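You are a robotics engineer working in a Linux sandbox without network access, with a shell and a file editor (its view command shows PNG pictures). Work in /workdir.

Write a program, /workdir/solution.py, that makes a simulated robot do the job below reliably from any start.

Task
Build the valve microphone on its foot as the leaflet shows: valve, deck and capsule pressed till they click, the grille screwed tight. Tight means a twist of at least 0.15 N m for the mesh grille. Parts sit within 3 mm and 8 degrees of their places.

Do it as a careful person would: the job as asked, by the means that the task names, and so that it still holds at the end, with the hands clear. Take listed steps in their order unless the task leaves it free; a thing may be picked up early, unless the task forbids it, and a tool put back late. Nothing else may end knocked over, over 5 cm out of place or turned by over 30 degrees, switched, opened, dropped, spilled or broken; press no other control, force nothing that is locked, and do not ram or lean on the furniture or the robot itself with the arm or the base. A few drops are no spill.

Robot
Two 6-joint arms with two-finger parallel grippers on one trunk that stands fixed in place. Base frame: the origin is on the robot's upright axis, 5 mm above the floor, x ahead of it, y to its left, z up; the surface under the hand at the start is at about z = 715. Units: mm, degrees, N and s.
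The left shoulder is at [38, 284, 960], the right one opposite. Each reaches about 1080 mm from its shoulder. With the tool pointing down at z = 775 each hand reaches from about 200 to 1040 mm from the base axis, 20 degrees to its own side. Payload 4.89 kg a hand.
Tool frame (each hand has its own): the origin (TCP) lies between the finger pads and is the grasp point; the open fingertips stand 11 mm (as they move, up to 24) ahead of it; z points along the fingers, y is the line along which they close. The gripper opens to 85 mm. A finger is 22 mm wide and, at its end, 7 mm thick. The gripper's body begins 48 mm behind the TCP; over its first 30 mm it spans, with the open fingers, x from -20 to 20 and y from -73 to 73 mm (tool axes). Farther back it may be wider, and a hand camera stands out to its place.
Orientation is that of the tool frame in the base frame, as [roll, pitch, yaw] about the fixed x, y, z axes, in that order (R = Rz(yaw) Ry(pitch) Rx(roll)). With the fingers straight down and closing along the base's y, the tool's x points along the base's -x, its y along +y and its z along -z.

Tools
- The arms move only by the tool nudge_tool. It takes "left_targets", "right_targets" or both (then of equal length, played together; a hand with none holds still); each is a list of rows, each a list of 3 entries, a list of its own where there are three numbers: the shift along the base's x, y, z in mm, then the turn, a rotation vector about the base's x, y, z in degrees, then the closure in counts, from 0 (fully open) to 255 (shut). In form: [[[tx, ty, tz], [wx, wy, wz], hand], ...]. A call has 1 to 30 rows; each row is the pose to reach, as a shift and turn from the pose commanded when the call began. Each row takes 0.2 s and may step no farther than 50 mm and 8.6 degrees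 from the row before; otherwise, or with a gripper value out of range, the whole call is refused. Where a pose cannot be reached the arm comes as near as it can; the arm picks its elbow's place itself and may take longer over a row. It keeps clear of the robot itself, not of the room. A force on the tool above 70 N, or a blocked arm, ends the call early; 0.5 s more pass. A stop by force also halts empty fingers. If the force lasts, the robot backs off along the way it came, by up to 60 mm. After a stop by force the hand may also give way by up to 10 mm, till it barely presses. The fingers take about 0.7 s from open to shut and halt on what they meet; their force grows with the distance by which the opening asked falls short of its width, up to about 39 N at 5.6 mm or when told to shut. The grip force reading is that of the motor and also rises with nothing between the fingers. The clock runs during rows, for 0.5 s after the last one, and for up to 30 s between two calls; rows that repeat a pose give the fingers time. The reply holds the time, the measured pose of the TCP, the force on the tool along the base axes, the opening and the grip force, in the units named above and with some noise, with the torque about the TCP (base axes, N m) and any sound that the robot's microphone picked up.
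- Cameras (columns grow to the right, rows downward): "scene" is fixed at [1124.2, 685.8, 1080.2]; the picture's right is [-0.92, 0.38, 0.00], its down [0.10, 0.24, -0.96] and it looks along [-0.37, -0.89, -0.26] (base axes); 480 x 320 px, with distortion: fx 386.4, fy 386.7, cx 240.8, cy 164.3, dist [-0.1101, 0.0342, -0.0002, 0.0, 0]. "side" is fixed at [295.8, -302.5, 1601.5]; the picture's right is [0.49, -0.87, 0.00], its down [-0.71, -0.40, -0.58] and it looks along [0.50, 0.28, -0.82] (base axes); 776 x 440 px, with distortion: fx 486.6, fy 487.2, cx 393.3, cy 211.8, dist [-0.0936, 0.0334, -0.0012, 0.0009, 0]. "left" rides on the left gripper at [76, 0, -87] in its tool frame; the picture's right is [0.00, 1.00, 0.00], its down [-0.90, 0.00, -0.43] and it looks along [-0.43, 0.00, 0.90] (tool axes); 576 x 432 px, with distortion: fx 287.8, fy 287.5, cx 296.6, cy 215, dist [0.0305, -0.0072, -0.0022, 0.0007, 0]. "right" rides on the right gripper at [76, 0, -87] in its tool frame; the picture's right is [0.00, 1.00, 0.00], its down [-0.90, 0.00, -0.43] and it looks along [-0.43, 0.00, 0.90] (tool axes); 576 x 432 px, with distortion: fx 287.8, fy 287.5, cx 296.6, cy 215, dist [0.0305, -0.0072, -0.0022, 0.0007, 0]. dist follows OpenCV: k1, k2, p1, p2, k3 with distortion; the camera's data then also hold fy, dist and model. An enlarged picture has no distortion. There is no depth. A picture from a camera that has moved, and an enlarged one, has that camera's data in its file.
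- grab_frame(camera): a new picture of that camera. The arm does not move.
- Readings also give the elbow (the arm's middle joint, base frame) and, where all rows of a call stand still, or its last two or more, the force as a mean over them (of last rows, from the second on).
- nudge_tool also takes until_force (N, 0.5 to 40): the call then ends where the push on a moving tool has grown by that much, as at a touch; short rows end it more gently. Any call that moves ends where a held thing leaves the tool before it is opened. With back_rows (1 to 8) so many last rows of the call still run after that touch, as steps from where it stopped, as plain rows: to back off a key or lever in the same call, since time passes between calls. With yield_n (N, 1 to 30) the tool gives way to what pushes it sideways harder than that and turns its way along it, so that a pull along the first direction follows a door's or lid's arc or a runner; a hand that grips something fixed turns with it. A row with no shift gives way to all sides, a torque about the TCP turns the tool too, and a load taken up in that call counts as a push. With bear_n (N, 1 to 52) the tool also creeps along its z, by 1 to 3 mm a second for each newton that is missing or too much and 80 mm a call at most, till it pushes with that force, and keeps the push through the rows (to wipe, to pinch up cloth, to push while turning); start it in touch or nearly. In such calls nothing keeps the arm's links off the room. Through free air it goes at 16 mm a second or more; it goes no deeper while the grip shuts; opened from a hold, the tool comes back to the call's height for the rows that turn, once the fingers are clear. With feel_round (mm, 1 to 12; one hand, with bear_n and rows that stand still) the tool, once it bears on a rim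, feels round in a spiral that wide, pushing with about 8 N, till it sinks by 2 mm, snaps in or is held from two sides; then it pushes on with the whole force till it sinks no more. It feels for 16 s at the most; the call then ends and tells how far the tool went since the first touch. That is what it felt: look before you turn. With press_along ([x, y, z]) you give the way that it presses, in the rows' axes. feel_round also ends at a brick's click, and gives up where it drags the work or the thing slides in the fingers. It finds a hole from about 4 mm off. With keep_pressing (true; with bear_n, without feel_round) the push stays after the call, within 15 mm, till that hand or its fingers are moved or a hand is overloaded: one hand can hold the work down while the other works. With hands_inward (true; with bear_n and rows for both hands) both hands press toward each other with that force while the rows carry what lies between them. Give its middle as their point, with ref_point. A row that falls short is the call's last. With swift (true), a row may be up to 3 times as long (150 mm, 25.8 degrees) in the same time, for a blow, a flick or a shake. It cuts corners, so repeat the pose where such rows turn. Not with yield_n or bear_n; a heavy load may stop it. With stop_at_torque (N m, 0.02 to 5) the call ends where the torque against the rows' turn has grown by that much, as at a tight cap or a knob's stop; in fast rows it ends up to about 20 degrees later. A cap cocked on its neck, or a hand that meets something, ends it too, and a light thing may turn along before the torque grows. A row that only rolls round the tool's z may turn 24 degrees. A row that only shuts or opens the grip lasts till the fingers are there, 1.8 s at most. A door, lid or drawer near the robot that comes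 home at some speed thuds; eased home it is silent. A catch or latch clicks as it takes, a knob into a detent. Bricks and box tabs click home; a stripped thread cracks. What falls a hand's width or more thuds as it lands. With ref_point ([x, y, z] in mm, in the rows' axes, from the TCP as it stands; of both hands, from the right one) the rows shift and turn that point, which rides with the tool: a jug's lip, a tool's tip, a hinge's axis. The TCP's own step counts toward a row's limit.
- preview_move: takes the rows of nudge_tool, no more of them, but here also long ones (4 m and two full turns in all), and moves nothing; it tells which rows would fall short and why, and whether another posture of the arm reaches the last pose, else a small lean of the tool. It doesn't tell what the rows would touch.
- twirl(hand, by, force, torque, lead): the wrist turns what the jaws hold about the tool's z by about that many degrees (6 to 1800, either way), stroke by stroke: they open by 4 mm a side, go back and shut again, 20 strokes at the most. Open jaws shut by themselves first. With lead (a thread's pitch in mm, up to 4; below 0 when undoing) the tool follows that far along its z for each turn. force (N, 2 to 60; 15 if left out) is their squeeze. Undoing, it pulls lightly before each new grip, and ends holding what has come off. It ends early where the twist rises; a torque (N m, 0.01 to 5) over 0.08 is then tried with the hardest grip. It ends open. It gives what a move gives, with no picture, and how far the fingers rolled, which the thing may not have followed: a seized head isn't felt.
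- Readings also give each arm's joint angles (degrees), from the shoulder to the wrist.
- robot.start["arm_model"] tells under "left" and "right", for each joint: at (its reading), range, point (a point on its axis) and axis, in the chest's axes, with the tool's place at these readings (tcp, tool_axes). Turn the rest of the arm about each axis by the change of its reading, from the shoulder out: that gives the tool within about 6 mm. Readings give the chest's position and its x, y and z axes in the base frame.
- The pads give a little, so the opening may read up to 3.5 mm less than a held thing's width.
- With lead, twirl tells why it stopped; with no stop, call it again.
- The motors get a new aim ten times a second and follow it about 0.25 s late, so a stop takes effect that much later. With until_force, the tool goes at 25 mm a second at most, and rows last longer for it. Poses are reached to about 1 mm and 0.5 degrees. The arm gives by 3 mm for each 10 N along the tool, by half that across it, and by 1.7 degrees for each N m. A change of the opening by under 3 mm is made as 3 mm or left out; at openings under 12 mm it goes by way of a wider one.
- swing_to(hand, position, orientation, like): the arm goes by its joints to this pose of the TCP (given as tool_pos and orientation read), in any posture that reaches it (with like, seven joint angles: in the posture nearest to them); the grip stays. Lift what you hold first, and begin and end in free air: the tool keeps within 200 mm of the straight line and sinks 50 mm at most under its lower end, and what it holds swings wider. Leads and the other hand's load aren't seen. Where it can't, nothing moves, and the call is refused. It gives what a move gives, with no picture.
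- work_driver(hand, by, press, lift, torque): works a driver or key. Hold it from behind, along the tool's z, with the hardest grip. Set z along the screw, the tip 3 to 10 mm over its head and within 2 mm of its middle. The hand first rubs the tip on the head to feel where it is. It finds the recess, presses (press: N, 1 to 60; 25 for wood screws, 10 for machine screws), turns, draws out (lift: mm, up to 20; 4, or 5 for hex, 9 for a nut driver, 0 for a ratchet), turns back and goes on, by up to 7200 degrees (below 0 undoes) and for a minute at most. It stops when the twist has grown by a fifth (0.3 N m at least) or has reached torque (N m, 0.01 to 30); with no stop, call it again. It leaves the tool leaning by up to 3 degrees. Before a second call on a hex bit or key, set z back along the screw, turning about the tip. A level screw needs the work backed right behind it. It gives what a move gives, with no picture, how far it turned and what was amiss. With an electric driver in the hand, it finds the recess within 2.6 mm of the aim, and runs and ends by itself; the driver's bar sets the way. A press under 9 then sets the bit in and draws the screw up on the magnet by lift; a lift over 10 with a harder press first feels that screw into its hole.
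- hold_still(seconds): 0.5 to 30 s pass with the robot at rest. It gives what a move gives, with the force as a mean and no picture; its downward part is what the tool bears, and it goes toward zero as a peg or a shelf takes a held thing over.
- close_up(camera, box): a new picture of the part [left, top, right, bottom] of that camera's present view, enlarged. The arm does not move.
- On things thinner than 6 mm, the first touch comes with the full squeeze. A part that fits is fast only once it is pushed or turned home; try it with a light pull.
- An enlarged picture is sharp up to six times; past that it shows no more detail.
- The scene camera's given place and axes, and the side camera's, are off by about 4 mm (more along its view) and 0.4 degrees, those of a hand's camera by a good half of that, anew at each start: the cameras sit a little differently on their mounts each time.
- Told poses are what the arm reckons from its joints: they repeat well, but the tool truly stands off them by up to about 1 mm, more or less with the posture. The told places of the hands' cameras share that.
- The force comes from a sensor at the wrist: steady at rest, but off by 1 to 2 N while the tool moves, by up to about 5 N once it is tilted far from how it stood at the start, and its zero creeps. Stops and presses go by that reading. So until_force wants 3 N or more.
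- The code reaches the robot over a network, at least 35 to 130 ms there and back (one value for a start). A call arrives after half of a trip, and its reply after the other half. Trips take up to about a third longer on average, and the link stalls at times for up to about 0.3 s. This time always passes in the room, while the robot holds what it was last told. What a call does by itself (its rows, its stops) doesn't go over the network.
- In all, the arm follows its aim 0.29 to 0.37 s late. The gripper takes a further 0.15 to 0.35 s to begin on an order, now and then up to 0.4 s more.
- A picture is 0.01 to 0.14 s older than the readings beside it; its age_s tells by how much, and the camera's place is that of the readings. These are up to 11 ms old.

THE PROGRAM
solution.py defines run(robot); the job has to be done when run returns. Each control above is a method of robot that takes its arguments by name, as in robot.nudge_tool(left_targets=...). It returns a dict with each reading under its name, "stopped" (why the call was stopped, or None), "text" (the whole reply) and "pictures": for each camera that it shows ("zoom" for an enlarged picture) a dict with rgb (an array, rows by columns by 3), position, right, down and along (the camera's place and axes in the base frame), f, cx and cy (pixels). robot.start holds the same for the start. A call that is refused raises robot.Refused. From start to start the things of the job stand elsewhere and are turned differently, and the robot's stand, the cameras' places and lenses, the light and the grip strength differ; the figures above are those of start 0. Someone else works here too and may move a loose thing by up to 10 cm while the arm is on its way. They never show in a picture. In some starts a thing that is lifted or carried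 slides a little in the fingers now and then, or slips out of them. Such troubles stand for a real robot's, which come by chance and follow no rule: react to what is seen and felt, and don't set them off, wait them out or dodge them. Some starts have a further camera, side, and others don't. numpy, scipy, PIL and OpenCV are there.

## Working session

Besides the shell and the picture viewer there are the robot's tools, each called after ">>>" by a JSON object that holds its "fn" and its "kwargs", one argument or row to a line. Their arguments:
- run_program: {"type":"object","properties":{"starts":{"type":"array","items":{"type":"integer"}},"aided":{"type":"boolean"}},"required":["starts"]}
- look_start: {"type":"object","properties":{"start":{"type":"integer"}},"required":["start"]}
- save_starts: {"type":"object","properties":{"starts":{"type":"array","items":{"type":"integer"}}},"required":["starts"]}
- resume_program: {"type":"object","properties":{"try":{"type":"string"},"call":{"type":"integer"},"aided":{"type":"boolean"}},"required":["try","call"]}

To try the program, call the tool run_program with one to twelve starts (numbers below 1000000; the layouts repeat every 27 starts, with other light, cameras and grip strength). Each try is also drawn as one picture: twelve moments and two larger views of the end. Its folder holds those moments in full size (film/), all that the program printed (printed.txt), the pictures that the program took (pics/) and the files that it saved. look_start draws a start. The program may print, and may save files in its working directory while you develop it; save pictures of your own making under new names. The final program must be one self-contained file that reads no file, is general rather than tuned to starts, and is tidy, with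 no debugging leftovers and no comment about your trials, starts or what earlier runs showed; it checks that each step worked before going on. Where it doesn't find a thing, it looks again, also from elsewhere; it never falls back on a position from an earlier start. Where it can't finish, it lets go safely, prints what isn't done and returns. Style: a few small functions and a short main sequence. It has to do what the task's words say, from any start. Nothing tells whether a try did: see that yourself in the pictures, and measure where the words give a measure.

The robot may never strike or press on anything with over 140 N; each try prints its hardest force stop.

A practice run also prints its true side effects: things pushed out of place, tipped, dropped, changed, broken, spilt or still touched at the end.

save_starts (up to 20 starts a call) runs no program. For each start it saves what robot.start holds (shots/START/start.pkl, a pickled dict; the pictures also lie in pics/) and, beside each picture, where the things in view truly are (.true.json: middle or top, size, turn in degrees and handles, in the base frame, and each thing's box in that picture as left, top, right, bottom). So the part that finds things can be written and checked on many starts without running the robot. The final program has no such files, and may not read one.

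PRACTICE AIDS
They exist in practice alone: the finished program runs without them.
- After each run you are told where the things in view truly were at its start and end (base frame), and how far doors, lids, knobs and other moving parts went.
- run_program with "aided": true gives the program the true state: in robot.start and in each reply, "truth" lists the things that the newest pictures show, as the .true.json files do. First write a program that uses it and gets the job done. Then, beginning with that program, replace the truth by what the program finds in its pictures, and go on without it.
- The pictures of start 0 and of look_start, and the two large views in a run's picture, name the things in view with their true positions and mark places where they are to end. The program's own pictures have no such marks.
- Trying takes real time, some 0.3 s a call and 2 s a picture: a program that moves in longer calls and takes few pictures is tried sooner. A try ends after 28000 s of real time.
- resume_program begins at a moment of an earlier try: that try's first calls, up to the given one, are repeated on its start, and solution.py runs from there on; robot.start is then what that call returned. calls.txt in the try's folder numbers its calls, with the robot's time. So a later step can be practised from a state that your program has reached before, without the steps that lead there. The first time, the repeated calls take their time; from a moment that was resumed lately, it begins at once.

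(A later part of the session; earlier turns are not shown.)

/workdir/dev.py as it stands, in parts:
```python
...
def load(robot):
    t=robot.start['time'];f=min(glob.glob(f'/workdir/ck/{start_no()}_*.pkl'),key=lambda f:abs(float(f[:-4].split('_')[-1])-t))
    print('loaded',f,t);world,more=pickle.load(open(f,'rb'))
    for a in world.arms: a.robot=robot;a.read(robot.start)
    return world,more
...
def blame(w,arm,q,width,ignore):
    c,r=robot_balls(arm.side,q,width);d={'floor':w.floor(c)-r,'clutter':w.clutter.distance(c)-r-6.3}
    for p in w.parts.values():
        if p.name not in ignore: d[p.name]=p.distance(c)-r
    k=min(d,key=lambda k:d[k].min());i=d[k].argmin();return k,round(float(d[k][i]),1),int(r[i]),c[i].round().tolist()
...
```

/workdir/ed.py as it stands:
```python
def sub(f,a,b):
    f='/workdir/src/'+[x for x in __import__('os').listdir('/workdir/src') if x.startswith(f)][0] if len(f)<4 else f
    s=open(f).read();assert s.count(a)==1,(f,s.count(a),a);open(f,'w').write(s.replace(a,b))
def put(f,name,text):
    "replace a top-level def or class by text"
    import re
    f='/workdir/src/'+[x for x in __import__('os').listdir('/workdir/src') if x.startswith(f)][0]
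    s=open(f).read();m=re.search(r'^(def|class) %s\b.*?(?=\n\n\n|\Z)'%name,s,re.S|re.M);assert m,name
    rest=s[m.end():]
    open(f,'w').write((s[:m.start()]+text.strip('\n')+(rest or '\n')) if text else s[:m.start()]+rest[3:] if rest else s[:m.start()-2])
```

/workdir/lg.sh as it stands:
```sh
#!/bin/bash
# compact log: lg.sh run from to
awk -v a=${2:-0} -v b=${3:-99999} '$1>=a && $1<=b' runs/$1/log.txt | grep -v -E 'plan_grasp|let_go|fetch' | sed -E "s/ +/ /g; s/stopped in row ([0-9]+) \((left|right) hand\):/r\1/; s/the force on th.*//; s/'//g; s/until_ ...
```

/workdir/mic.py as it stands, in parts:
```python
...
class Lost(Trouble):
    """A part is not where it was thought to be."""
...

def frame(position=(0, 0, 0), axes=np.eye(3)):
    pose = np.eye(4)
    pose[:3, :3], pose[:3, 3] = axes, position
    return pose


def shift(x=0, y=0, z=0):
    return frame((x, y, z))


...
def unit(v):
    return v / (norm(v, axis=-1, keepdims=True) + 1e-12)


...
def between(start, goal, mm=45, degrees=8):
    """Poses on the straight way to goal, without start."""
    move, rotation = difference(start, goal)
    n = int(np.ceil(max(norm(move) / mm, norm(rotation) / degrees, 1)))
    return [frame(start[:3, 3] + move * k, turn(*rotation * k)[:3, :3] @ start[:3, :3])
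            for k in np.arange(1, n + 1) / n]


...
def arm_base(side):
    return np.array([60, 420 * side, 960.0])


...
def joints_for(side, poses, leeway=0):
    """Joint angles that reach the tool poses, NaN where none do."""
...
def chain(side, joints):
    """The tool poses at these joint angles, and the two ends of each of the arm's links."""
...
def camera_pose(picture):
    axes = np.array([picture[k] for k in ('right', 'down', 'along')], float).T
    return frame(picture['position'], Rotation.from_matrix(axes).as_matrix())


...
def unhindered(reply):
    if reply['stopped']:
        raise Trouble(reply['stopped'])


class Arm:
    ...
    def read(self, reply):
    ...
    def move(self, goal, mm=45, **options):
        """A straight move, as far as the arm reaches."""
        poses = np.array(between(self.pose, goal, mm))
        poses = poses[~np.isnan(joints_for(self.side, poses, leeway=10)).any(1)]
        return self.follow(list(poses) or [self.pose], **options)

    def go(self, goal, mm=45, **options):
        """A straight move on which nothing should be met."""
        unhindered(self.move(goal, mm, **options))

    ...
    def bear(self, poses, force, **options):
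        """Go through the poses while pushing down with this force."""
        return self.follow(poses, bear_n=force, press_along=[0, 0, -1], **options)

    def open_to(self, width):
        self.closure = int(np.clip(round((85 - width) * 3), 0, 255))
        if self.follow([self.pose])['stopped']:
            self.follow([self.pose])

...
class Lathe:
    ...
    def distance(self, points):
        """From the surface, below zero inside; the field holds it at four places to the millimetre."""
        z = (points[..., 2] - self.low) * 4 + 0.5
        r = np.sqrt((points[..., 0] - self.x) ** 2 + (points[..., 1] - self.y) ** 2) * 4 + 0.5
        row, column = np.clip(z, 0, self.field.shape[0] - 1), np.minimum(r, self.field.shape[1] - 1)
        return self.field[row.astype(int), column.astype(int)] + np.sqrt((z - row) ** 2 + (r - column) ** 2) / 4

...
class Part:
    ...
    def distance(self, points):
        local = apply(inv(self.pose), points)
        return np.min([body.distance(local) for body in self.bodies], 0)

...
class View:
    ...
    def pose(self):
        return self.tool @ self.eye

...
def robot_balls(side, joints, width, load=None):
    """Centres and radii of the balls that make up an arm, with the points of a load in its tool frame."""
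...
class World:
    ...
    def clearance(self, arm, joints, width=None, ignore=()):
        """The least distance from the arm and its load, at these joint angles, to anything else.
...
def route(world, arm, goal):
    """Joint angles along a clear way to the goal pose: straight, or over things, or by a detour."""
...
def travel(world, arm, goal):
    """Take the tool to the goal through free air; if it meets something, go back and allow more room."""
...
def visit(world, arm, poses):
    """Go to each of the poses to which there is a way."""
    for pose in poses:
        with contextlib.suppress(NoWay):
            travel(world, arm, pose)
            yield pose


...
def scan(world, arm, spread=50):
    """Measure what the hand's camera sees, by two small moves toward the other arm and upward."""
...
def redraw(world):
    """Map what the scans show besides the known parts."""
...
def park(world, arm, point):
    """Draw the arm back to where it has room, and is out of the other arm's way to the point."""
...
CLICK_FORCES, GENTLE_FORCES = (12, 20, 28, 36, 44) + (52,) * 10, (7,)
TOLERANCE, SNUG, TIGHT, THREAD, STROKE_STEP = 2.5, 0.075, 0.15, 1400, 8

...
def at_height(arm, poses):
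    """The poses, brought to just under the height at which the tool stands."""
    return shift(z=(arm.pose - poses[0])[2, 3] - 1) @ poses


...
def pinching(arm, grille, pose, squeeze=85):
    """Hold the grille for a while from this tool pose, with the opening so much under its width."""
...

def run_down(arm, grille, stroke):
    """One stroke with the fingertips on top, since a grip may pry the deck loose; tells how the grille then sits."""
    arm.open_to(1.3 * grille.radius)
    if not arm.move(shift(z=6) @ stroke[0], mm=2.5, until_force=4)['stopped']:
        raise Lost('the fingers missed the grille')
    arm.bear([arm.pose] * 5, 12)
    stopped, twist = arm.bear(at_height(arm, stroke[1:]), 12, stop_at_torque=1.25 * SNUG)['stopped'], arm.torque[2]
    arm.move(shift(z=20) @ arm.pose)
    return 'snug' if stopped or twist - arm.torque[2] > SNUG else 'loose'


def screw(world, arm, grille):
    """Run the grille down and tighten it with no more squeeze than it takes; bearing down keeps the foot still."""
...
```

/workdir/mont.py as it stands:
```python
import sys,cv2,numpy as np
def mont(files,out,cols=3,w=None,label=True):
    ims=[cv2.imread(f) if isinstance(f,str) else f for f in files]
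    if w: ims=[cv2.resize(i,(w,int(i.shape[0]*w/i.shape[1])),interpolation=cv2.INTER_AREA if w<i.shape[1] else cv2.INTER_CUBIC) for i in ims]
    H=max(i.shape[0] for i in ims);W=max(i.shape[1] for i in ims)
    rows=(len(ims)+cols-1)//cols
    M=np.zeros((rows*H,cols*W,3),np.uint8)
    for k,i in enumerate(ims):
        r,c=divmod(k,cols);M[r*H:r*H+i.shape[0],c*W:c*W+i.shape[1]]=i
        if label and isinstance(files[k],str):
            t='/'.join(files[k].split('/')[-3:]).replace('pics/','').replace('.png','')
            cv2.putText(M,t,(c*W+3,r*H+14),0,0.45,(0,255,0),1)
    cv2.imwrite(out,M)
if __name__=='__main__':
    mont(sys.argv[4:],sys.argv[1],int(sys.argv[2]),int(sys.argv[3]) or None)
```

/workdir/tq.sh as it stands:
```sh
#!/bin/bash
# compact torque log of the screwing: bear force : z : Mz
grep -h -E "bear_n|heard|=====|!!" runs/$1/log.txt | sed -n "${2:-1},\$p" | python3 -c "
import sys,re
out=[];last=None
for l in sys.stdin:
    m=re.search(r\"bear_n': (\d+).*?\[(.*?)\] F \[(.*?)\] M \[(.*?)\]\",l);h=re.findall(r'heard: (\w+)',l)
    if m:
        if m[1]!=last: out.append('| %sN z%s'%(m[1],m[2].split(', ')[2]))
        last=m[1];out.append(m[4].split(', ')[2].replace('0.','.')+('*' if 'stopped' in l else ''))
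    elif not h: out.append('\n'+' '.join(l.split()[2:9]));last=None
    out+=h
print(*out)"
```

```bash
cd /workdir && W=190 ./lg.sh 091_start97 0 240 | grep -v "fit#" | cut -d' ' -f2,4- | head -24; W=190 ./lg.sh 091_start95 0 160 | grep -v "fit#" | cut -d' ' -f2,4-| tail -12; ./tq.sh 091_start95 | grep "===== grille" | cut -c1-1500; ./tq.sh 084_start60 | grep "===== grille" | cut -c1-500
```

```text
6 map_bench
31 > r {} [479.3,-465.0,1024.5] F [0.5,0.4,0.3] M [-0.03,0.09,0.01] w 85.1 r2 the arm was blocked (forearm on something outside); the commanded pose is now the measured one
31 !! Trouble r2 the arm was blocked (forearm on something outside); the commanded pose is now the measured one 
31 empty_hands
39 map_bench
64 > r {} [474.3,-451.4,1023.8] F [-0.3,-0.4,0.3] M [0.08,-0.04,0.03] w 85.1 r2 the arm was blocked (forearm on something outside); the commanded pose is now the measured one
64 !! Trouble r2 the arm was blocked (forearm on something outside); the commanded pose is now the measured one 
64 empty_hands
72 map_bench
97 > r {} [469.8,-435.5,1023.0] F [0.2,-0.4,0.3] M [0.08,0.03,0.01] w 85.1 r2 the arm was blocked (forearm on something outside); the commanded pose is now the measured one
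97 !! Trouble r2 the arm was blocked (forearm on something outside); the commanded pose is now the measured one 
97 empty_hands
105 map_bench
130 > r {} [477.4,-414.5,1023.3] F [0.3,0.0,0.0] M [0.02,0.03,0.0] w 85.1 r2 the arm was blocked (forearm on something outside); the commanded pose is now the measured one
130 !! Trouble r2 the arm was blocked (forearm on something outside); the commanded pose is now the measured one 
130 empty_hands
138 map_bench
163 > r {} [467.1,-411.4,1022.3] F [0.8,-0.5,0.0] M [0.09,0.1,0.01] w 85.1 r2 the arm was blocked (forearm on something outside); the commanded pose is now the measured one
163 !! Trouble r2 the arm was blocked (forearm on something outside); the commanded pose is now the measured one 
163 empty_hands
171 map_bench
239 find_foot
129 CHECKPOINT can MB 256 real 270
129 ===== can
130 examine right can
135 pick right can grip(tilt 104 cost 43) 0.00
142 set_down right
145 > r {uf: 3} [778.8,-56.0,755.0] F [0.3,0.0,0.8] M [0.01,0.01,0.02] w 20.8 r10 the force on 
148 > r {} [608.4,-171.6,1136.5] F [-0.4,-0.5,0.0] M [0.08,-0.05,-0.01] w 32.0 r14 the arm was blocked; the commanded pose is now the measured one
149 !! Trouble r14 the arm was blocked; the commanded pose is now the measured one 
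149 empty_hands
153 ===== can
154 examine left can
160 pick left can grip(tilt 45 cost 28) 1.00
===== grille pop snap | 12N z953.9 -.08 .02 -.08 .04 -.07 .06 -.09 .0* | 14N z936.0 -.05 -.04 -.03 -.04 -.03 .0 -.06 -.01 -.05 -.01 -.01 .02 -.07 -.05 -.06 -.08 -.03 -.04 -.04 -.05 -.06 -.03 -.04 -.02 .0 .0 -.02 -.01 -.02 -.01 -.01 -.01 -.02 .0 .03 .03 .02 .02 .02 .0 .0 .0 -.01 -.04 -.03 -.01 -.01 .01 -.03 -.01 -.01 .02 .01 .01 .01 .02 .03 | 12N z952.9 -.06 .08 | 14N z935.4 -.01 -.04 -.05 -.05 -.03 -.02 -.01 -.03 .0 .0 .02 .02 .02 .0 -.01 .02 .02 .0 -.01 .02 -.01 -.04 -.03 -.02 -.02 -.01 -.02 -.01 -.02 -.02 -.02 -.01 -.01 -.01 .03 | 12N z952.6 -.04 .04 -.07 -.04* | 14N z936.4 .0 -.02 .01 .01 .01 .01 -.02 .0 -.02 .0 .01 -.02 .0 .0 .01 | 12N z952.0 -.03 .05 -.05 -.01 -.01 .06 -.07 .02 | 14N z935.3 .03 -.02 pop snap -.04 .03 .02 .03 -.01 .0 .0 -.02 .0 .01 .01 .02 .0 -.01 .03 -.04 -.04 -.01 .01 .03 .03 .03 -.01 .0 .01 .01 pop snap -.02 -.01 .0 .01 -.02 -.01 .01 .02 .02 .02 .01 -.01 .03 .02 .0 -.01 -.02 -.02 -.01 -.01 -.02 -.01 -.01 .03 .0 .01 .01 .05 .02 .02 .03 .02 .04 .05 .06 .06 .1 .12 .12 .13 .09 .13 .08 .11 .14 .16 .19 .2 .21 .21 .23 
===== grille | 9N z920.7 -.05 -.03* pop snap | 12N z948.5 .02 .03 .01 .01 .01 .03 .0 .04 -.01 .02 .0 .01 .01 .03 -.02 .03 .02 .02 .01 .0* | 16N z930.1 .04 .13 -.01 .0 .02 .04 .07 .11 .11 .12 .08 .08 .09 .11 .07 .08 .11 .14 .21 .21 .22 .24 .36 .48 
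```

```bash
cd /workdir && ls runs/091_start97/pics | head -8; ls runs/091_start97/film | head -3; python3 - <<'EOF'
from dev import *
for f in (31,64,97,130,163):
    w=pickle.load(open(f'runs/091_start97/w{f}.pkl','rb'));a=w.arms[1];print(a.pose[:3,3],a.joints,chain(-1,a.joints)[1][2])
import json
for d in sorted(glob.glob('runs/0[6-9]*_start*/pics/000_right.json')):
    j=json.load(open(d));l=json.load(open(d.replace('right','left')));print(d.split('/')[1][9:],np.round(j['position'][:2]).astype(int).tolist(),end=' ')
EOF
python3 mont.py v/m1.png 2 620 runs/091_start97/pics/000_*.png
```

```text
000_left.json
000_left.png
000_right.json
000_right.png
000_scene.json
000_scene.png
000_side.json
000_side.png
00_0s.png
01_38s.png
02_76s.png
[ 479.3 -465.  1024.5] [-24.47 -10.33 116.92 106.78  89.69   2.13] (array([  -5.62, -380.25, 1378.12]), array([ 343.3 , -539.02, 1263.88]))
[ 474.3 -451.4 1023.8] [-23.4  -11.3  117.75 106.45  90.4    1.2 ] (array([ -12.87, -378.67, 1376.76]), array([ 339.23, -531.  , 1263.51]))
[ 469.8 -435.5 1023. ] [-21.49 -12.11 118.49 106.4   90.4    1.81] (array([ -19.65, -378.97, 1375.55]), array([ 337.44, -519.54, 1262.72]))
[ 477.4 -414.5 1023.3] [-18.15 -10.96 117.56 106.62  90.3    3.35] (array([ -14.  , -386.27, 1377.24]), array([ 350.25, -505.69, 1262.98]))
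[ 467.1 -411.4 1022.3] [-18.07 -12.35 118.73 106.18  90.1    0.73] (array([ -23.62, -383.25, 1375.17]), array([ 341.22, -502.28, 1262.39]))
14 [294, -295] 15 [477, -87] 16 [362, -435] 17 [567, -446] 18 [481, -60] 19 [462, -325] 11 [278, -155] 16 [362, -435] 4 [279, -433] 27 [529, -318] 28 [302, -82] 30 [351, -204] 31 [325, -390] 33 [282, -146] 35 [471, -281] 37 [585, -307] 39 [484, -6] 41 [333, -239] 43 [345, -368] 29 [482, -45] 31 [325, -390] 32 [482, -39] 34 [484, -17] 36 [458, -464] 38 [241, -221] 40 [470, -341] 42 [510, -108] 44 [555, -336] 45 [564, -86] 46 [448, -280] 54 [586, -363] 55 [302, -83] 57 [288, -132] 60 [269, -176] 62 [549, -307] 64 [570, -391] 65 [264, -184] 66 [484, 13] 68 [323, -255] 56 [477, -89] 58 [284, -428] 59 [599, -166] 60 [269, -176] 61 [483, -39] 63 [375, -391] 67 [469, -320] 69 [541, -130] 70 [314, -400] 71 [482, -299] 72 [523, -88] 73 [631, -311] 81 [461, -346] 83 [482, -53] 87 [324, -252] 89 [635, -351] 90 [468, -426] 92 [246, -214] 95 [330, -244] 97 [408, -470] 
```

View /workdir/v/m1.png

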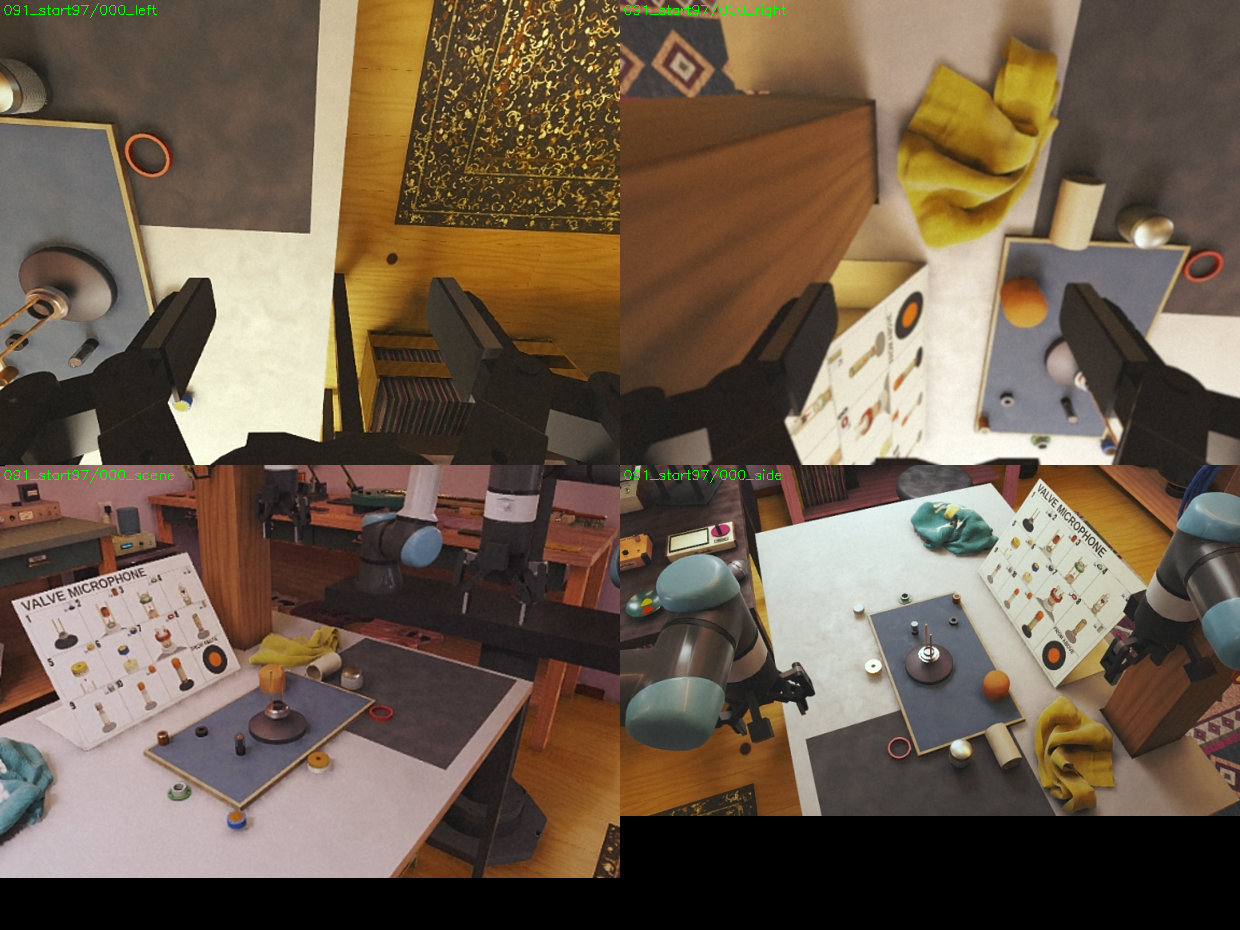

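```bash
cd /workdir && W=130 ./lg.sh 091_start95 424 741 | grep -E "bear_n: 12|uf" | sed -E 's/\{bear_n: /b/; s/,stop_at_torque: 0.09375//' | cut -d' ' -f2,6- | head -15; python3 - <<'EOF'
from dev import *
w=pickle.load(open('runs/091_start95/w149.pkl','rb'));a=w.arms[1];print(a.pose[:3,3],a.joints,w.arms[0].pose[:3,3],w.daring)
mic.travel=lambda w,a,g:[print(chain(a.side,q)[0][:3,3].round(),q.round(),w.clearance(a,q[None]).round(),blame(w,a,q,32,[])) for q in route(w,a,g)[::8]]
w.margin=0;park(w,a,w.parts['can'].middle)
EOF
```

```text
428 {uf: 4} [769.1,-176.7,954.2] F [-0.5,1.2,1.1] M [-0.13,-0.05,-0.06] w 32.4 r8 
429 b12} [769.0,-176.7,953.9] F [-1.1,1.8,11.3] M [-0.1,-0.04,-0.08] w 32.8 
430 b12} [770.0,-175.5,954.2] F [-2.9,2.4,11.9] M [-0.01,0.05,0.02] w 30.0 
434 {uf: 4} [768.8,-176.3,954.0] F [-0.8,1.2,0.2] M [-0.13,-0.13,-0.06] w 32.0 r7 
435 b12} [768.7,-176.2,953.6] F [-0.4,1.6,11.8] M [-0.13,-0.06,-0.08] w 32.4 
436 b12} [770.3,-175.2,953.3] F [-2.6,2.9,12.7] M [-0.04,0.09,0.04] w 32.4 
440 {uf: 4} [769.2,-176.9,953.8] F [-1.3,1.0,0.2] M [-0.11,-0.13,-0.05] w 32.0 r7 
441 b12} [769.0,-176.8,953.4] F [-1.6,1.9,11.9] M [-0.09,-0.1,-0.07] w 32.4 
442 b12} [770.4,-175.3,953.2] F [-1.9,0.3,11.7] M [-0.02,-0.14,0.06] w 32.4 
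446 {uf: 4} [769.3,-177.1,953.6] F [-0.9,1.4,1.1] M [-0.15,-0.08,-0.09] w 32.0 r8 
447 b12} [769.2,-177.0,953.2] F [-1.0,2.1,11.9] M [-0.08,-0.03,-0.09] w 32.8 
448 b12} [769.8,-175.3,953.4] F [-0.9,0.7,1.3] M [-0.01,-0.05,0.0] w 32.0 r11 the torqu
529 {uf: 4} [768.8,-175.5,953.5] F [-0.6,0.4,0.6] M [-0.09,-0.03,-0.06] w 32.0 r4 
530 b12} [768.7,-176.0,952.9] F [0.3,-0.3,12.0] M [-0.25,-0.03,-0.06] w 32.4 
531 b12} [769.6,-175.7,952.7] F [-2.0,-1.1,10.3] M [-0.05,0.11,0.08] w 32.4 
[783.2 -68.2 803.4] [  11.94   53.21   62.81  113.04  104.51 -100.97] [ 480.7  250.1 1099.7] 0
[783. -68. 803.] [  12.   53.   63.  113.  105. -101.] [20.] ('foot', 20.0, 14, [821.0, -169.0, 872.0])
[795. -73. 903.] [  11.   49.   55.  101.  104. -102.] [58.] ('clutter', 51.4, 64, [374.0, -348.0, 1238.0])
[789. -82. 986.] [  11.   45.   49.   92.  104. -100.] [56.] ('clutter', 50.1, 64, [383.0, -348.0, 1257.0])
[ 754. -103. 1031.] [ 10.  38.  56.  91. 103. -88.] [56.] ('clutter', 49.7, 64, [399.0, -349.0, 1291.0])
[ 715. -125. 1071.] [ 10.  30.  62.  90. 101. -76.] [46.] ('clutter', 40.2, 64, [382.0, -356.0, 1323.0])
[ 672. -146. 1104.] [  9.  23.  68.  89.  99. -64.] [46.] ('clutter', 39.7, 64, [390.0, -358.0, 1349.0])
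[ 625. -167. 1130.] [  9.  15.  74.  88.  98. -52.] [46.] ('clutter', 39.7, 64, [395.0, -361.0, 1372.0])
[ 575. -187. 1150.] [  8.   8.  81.  87.  96. -40.] [38.] ('clutter', 31.7, 64, [369.0, -368.0, 1389.0])
[ 525. -206. 1163.] [  7.   0.  87.  86.  94. -28.] [36.] ('clutter', 29.7, 64, [399.0, -367.0, 1403.0])
[ 473. -224. 1168.] [  7.  -7.  93.  85.  93. -15.] [34.] ('clutter', 27.7, 46, [395.0, -393.0, 1411.0])
[ 422. -241. 1166.] [  6. -15.  99.  84.  91.  -3.] [34.] ('clutter', 28.2, 64, [346.0, -380.0, 1410.0])
[ 381. -256. 1158.] [  5. -21. 105.  84.  90.   5.] [56.] ('clutter', 50.1, 64, [301.0, -389.0, 1401.0])
[ 352. -279. 1133.] [  1. -27. 112.  85.  90.   1.] [72.] ('clutter', 65.7, 64, [263.0, -406.0, 1376.0])
[ 323. -298. 1104.] [ -3. -33. 119.  86.  90.  -3.] [93.] ('clutter', 86.2, 64, [226.0, -419.0, 1347.0])
```

```bash
cd /workdir && python3 - <<'EOF'
from ed import *
put('p9','tighten','''def wind_up(arm, stroke, zero):
    """Turn in small steps till the twist is well above what is asked, or the hold gives; gives the torques read."""
    twists = [TIGHT]
    steps = (pose for pair in zip(stroke, stroke[1:])
             for pose in between(*pair, degrees=1.2 if twists[-1] > SNUG else STROKE_STEP / 2 + 1))
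    for pose in steps:
        unhindered(arm.bear(at_height(arm, [pose] * 3), 14 if max(twists[-3:]) > SNUG else 7))
        twists.append(arm.torque[2] - zero)
        firm = min(twists[-4:]) > 1.6 * TIGHT or twists[-1] > 2 * TIGHT
        if firm or arm.clicks_owed > 0 or (pose - arm.pose)[2, 3] > SLIDE:
            break
    return zero + np.array(twists[1:])


def tighten(arm, grille, stroke, squeeze):
    """One stroke with the grille between the fingers; tells how it then sits."""
    zero = arm.torque[2]
    with pinching(arm, grille, stroke[0], squeeze):
        torques = wind_up(arm, stroke, zero)
    twists = torques - arm.torque[2]
    if twists[-1] > 1.55 * TIGHT:
        return 'tight'
    return 'snug' if twists.max() > SNUG or (stroke[0] - arm.pose)[2, 3] > SLIDE else 'loose'
''')
put('p9','run_down','''def run_down(arm, grille, stroke):
    """One stroke with the fingertips on top, since a grip may pry the deck loose; tells how the grille then sits."""
    arm.open_to(1.3 * grille.radius)
    zero = arm.torque[2]
    if not arm.move(shift(z=6) @ stroke[0], mm=2.5, until_force=4)['stopped']:
        raise Lost('the fingers missed the grille')
    arm.bear([arm.pose] * 5, 12)
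    stopped = arm.bear(at_height(arm, stroke[1:]), 12, stop_at_torque=1.25 * SNUG)['stopped']
    torque = zero + 1.6 * SNUG if stopped else arm.torque[2]
    arm.move(shift(z=20) @ arm.pose)
    return 'snug' if torque - arm.torque[2] > SNUG else 'loose'
''')
sub('p9','TOLERANCE, SNUG, TIGHT, THREAD, STROKE_STEP = 2.5, 0.075, 0.15, 1400, 8','TOLERANCE, SLIDE, SNUG, TIGHT, THREAD, STROKE_STEP = 2.5, 4, 0.075, 0.15, 1400, 8')
put('p7','map_bench','''def draw_back(arm):
    """Take the hand a little toward the arm's base: the one way that is sure to be free."""
    out = (arm.pose[:3, 3] - arm_base(arm.side)) * (1, 1, 0)
    arm.go(shift(*-unit(out) * np.clip(norm(out) - 280, 0, 60)) @ arm.pose, mm=12)


def map_bench(world):
    """Look round with the wrists alone, before the arms are moved through unknown space."""
    for arm in world.arms:
        draw_back(arm)
        home = arm.joints
        looks = [(*home[:3], home[1] + home[2] + raised, 90 + inward, -rolled)
                 for raised, inward, rolled in ((0, 0, 0), (22, 10, 20), (45, 42, 35))]
        for _ in visit(world, arm, chain(arm.side, np.array(looks))[0]):
            scan(world, arm)
        travel(world, arm, chain(arm.side, home)[0])
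    redraw(world)
''')
EOF
W=130 ./lg.sh 091_start73 440 490 | grep -B1 -A2 -E "bear_n: 14" | cut -d' ' -f2,6- | head -8; python3 - <<'EOF'
from dev import *
# how close is the forearm to the mapped clutter at the start, and where does it point?
for d in sorted(glob.glob('runs/0[89]*_start*/pics/000_right.json')):
    n=int(d.split('/')[1][9:]);fs=[f for f in glob.glob(f'ck/{n}_*.pkl')]
    if not fs or d[5:8] not in('083','084','091'): continue
    w=pickle.load(open(min(fs,key=lambda f:float(f[:-4].split('_')[-1])),'rb'))[0];j=json.load(open(d));a=w.arms[1]
    p=camera_pose(j)@inv(a.told_eye);out=(p[:3,3]-arm_base(-1))*(1,1,0);p2=shift(*-unit(out)*np.clip(norm(out)-280,0,60))@p
    def gap(p): c,r=robot_balls(-1,joints_for(-1,p,50),85);return int((w.clutter.distance(c)-r).min())
    g=[gap(x) for x in (p,shift(y=50)@p,p2,shift(y=50)@p2)]
    if min(g)<40: print(n,int(norm(out)),g,end=' | ')
EOF
```

```text
441 {bear_n: 14} [804.3,-15.9,919.0] F [0.1,-0.1,8.5] M [0.01,0.04,0.04] w 49.3 
447 {bear_n: 14} [803.9,-15.6,921.6] F [-1.1,-2.0,12.1] M [-0.04,0.02,0.05] w 49.3 
448 {bear_n: 14} [803.7,-15.3,917.8] F [-0.5,-2.4,10.6] M [-0.06,-0.01,0.02] w 49.3 
454 {bear_n: 14} [803.7,-15.4,924.4] F [-1.1,-0.4,13.8] M [0.1,0.05,0.15] w 49.3 
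455 {bear_n: 14} [804.0,-15.6,924.3] F [-4.7,0.3,13.7] M [0.04,0.05,0.14] w 49.3 
456 {bear_n: 14} [803.8,-15.4,924.3] F [-0.7,-2.3,14.2] M [0.0,0.04,0.15] w 49.3 
457 {bear_n: 14} [803.9,-15.6,924.2] F [-1.7,0.3,13.8] M [-0.05,0.05,0.16] w 49.3 
458 {bear_n: 14} [803.8,-15.4,924.2] F [-0.1,-2.1,14.4] M [-0.01,0.15,0.18] w 49.3 
55 462 [28, 18, 64, 56] | 57 417 [8, 22, 46, 38] | 60 375 [20, 30, 53, 49] | 65 365 [4, 30, 21, 28] | 60 375 [20, 30, 53, 49] | 87 379 [-3, -14, 17, 40] | 92 333 [22, 20, 59, 44] | 97 427 [-11, -14, -1, 30] | 
```

```bash
cd /workdir && python3 mk.py && wc -l mic.py && awk 'length>120' mic.py | head && ls src bak && cat mk.py && cat stub.py
```

```text
1862 lines
1862 mic.py
bak:
c10
c11
c12
c13
c6
c7
c8
c9
src_ctx4

src:
p1_base.py
p2_shapes.py
p3_fit.py
p4_stereo.py
p5_plan.py
p6_find.py
p7_survey.py
p8_grasp.py
p9_job.py
import glob,sys
src=''.join(open(f).read() for f in sorted(glob.glob('/workdir/src/p*.py')))
open('/workdir/mic.py','w').write(src)
if 'final' in sys.argv: open('/workdir/solution.py','w').write(src)
print(src.count('\n'),'lines')
import sys;sys.path.insert(0,'/workdir')
from tr import run
```

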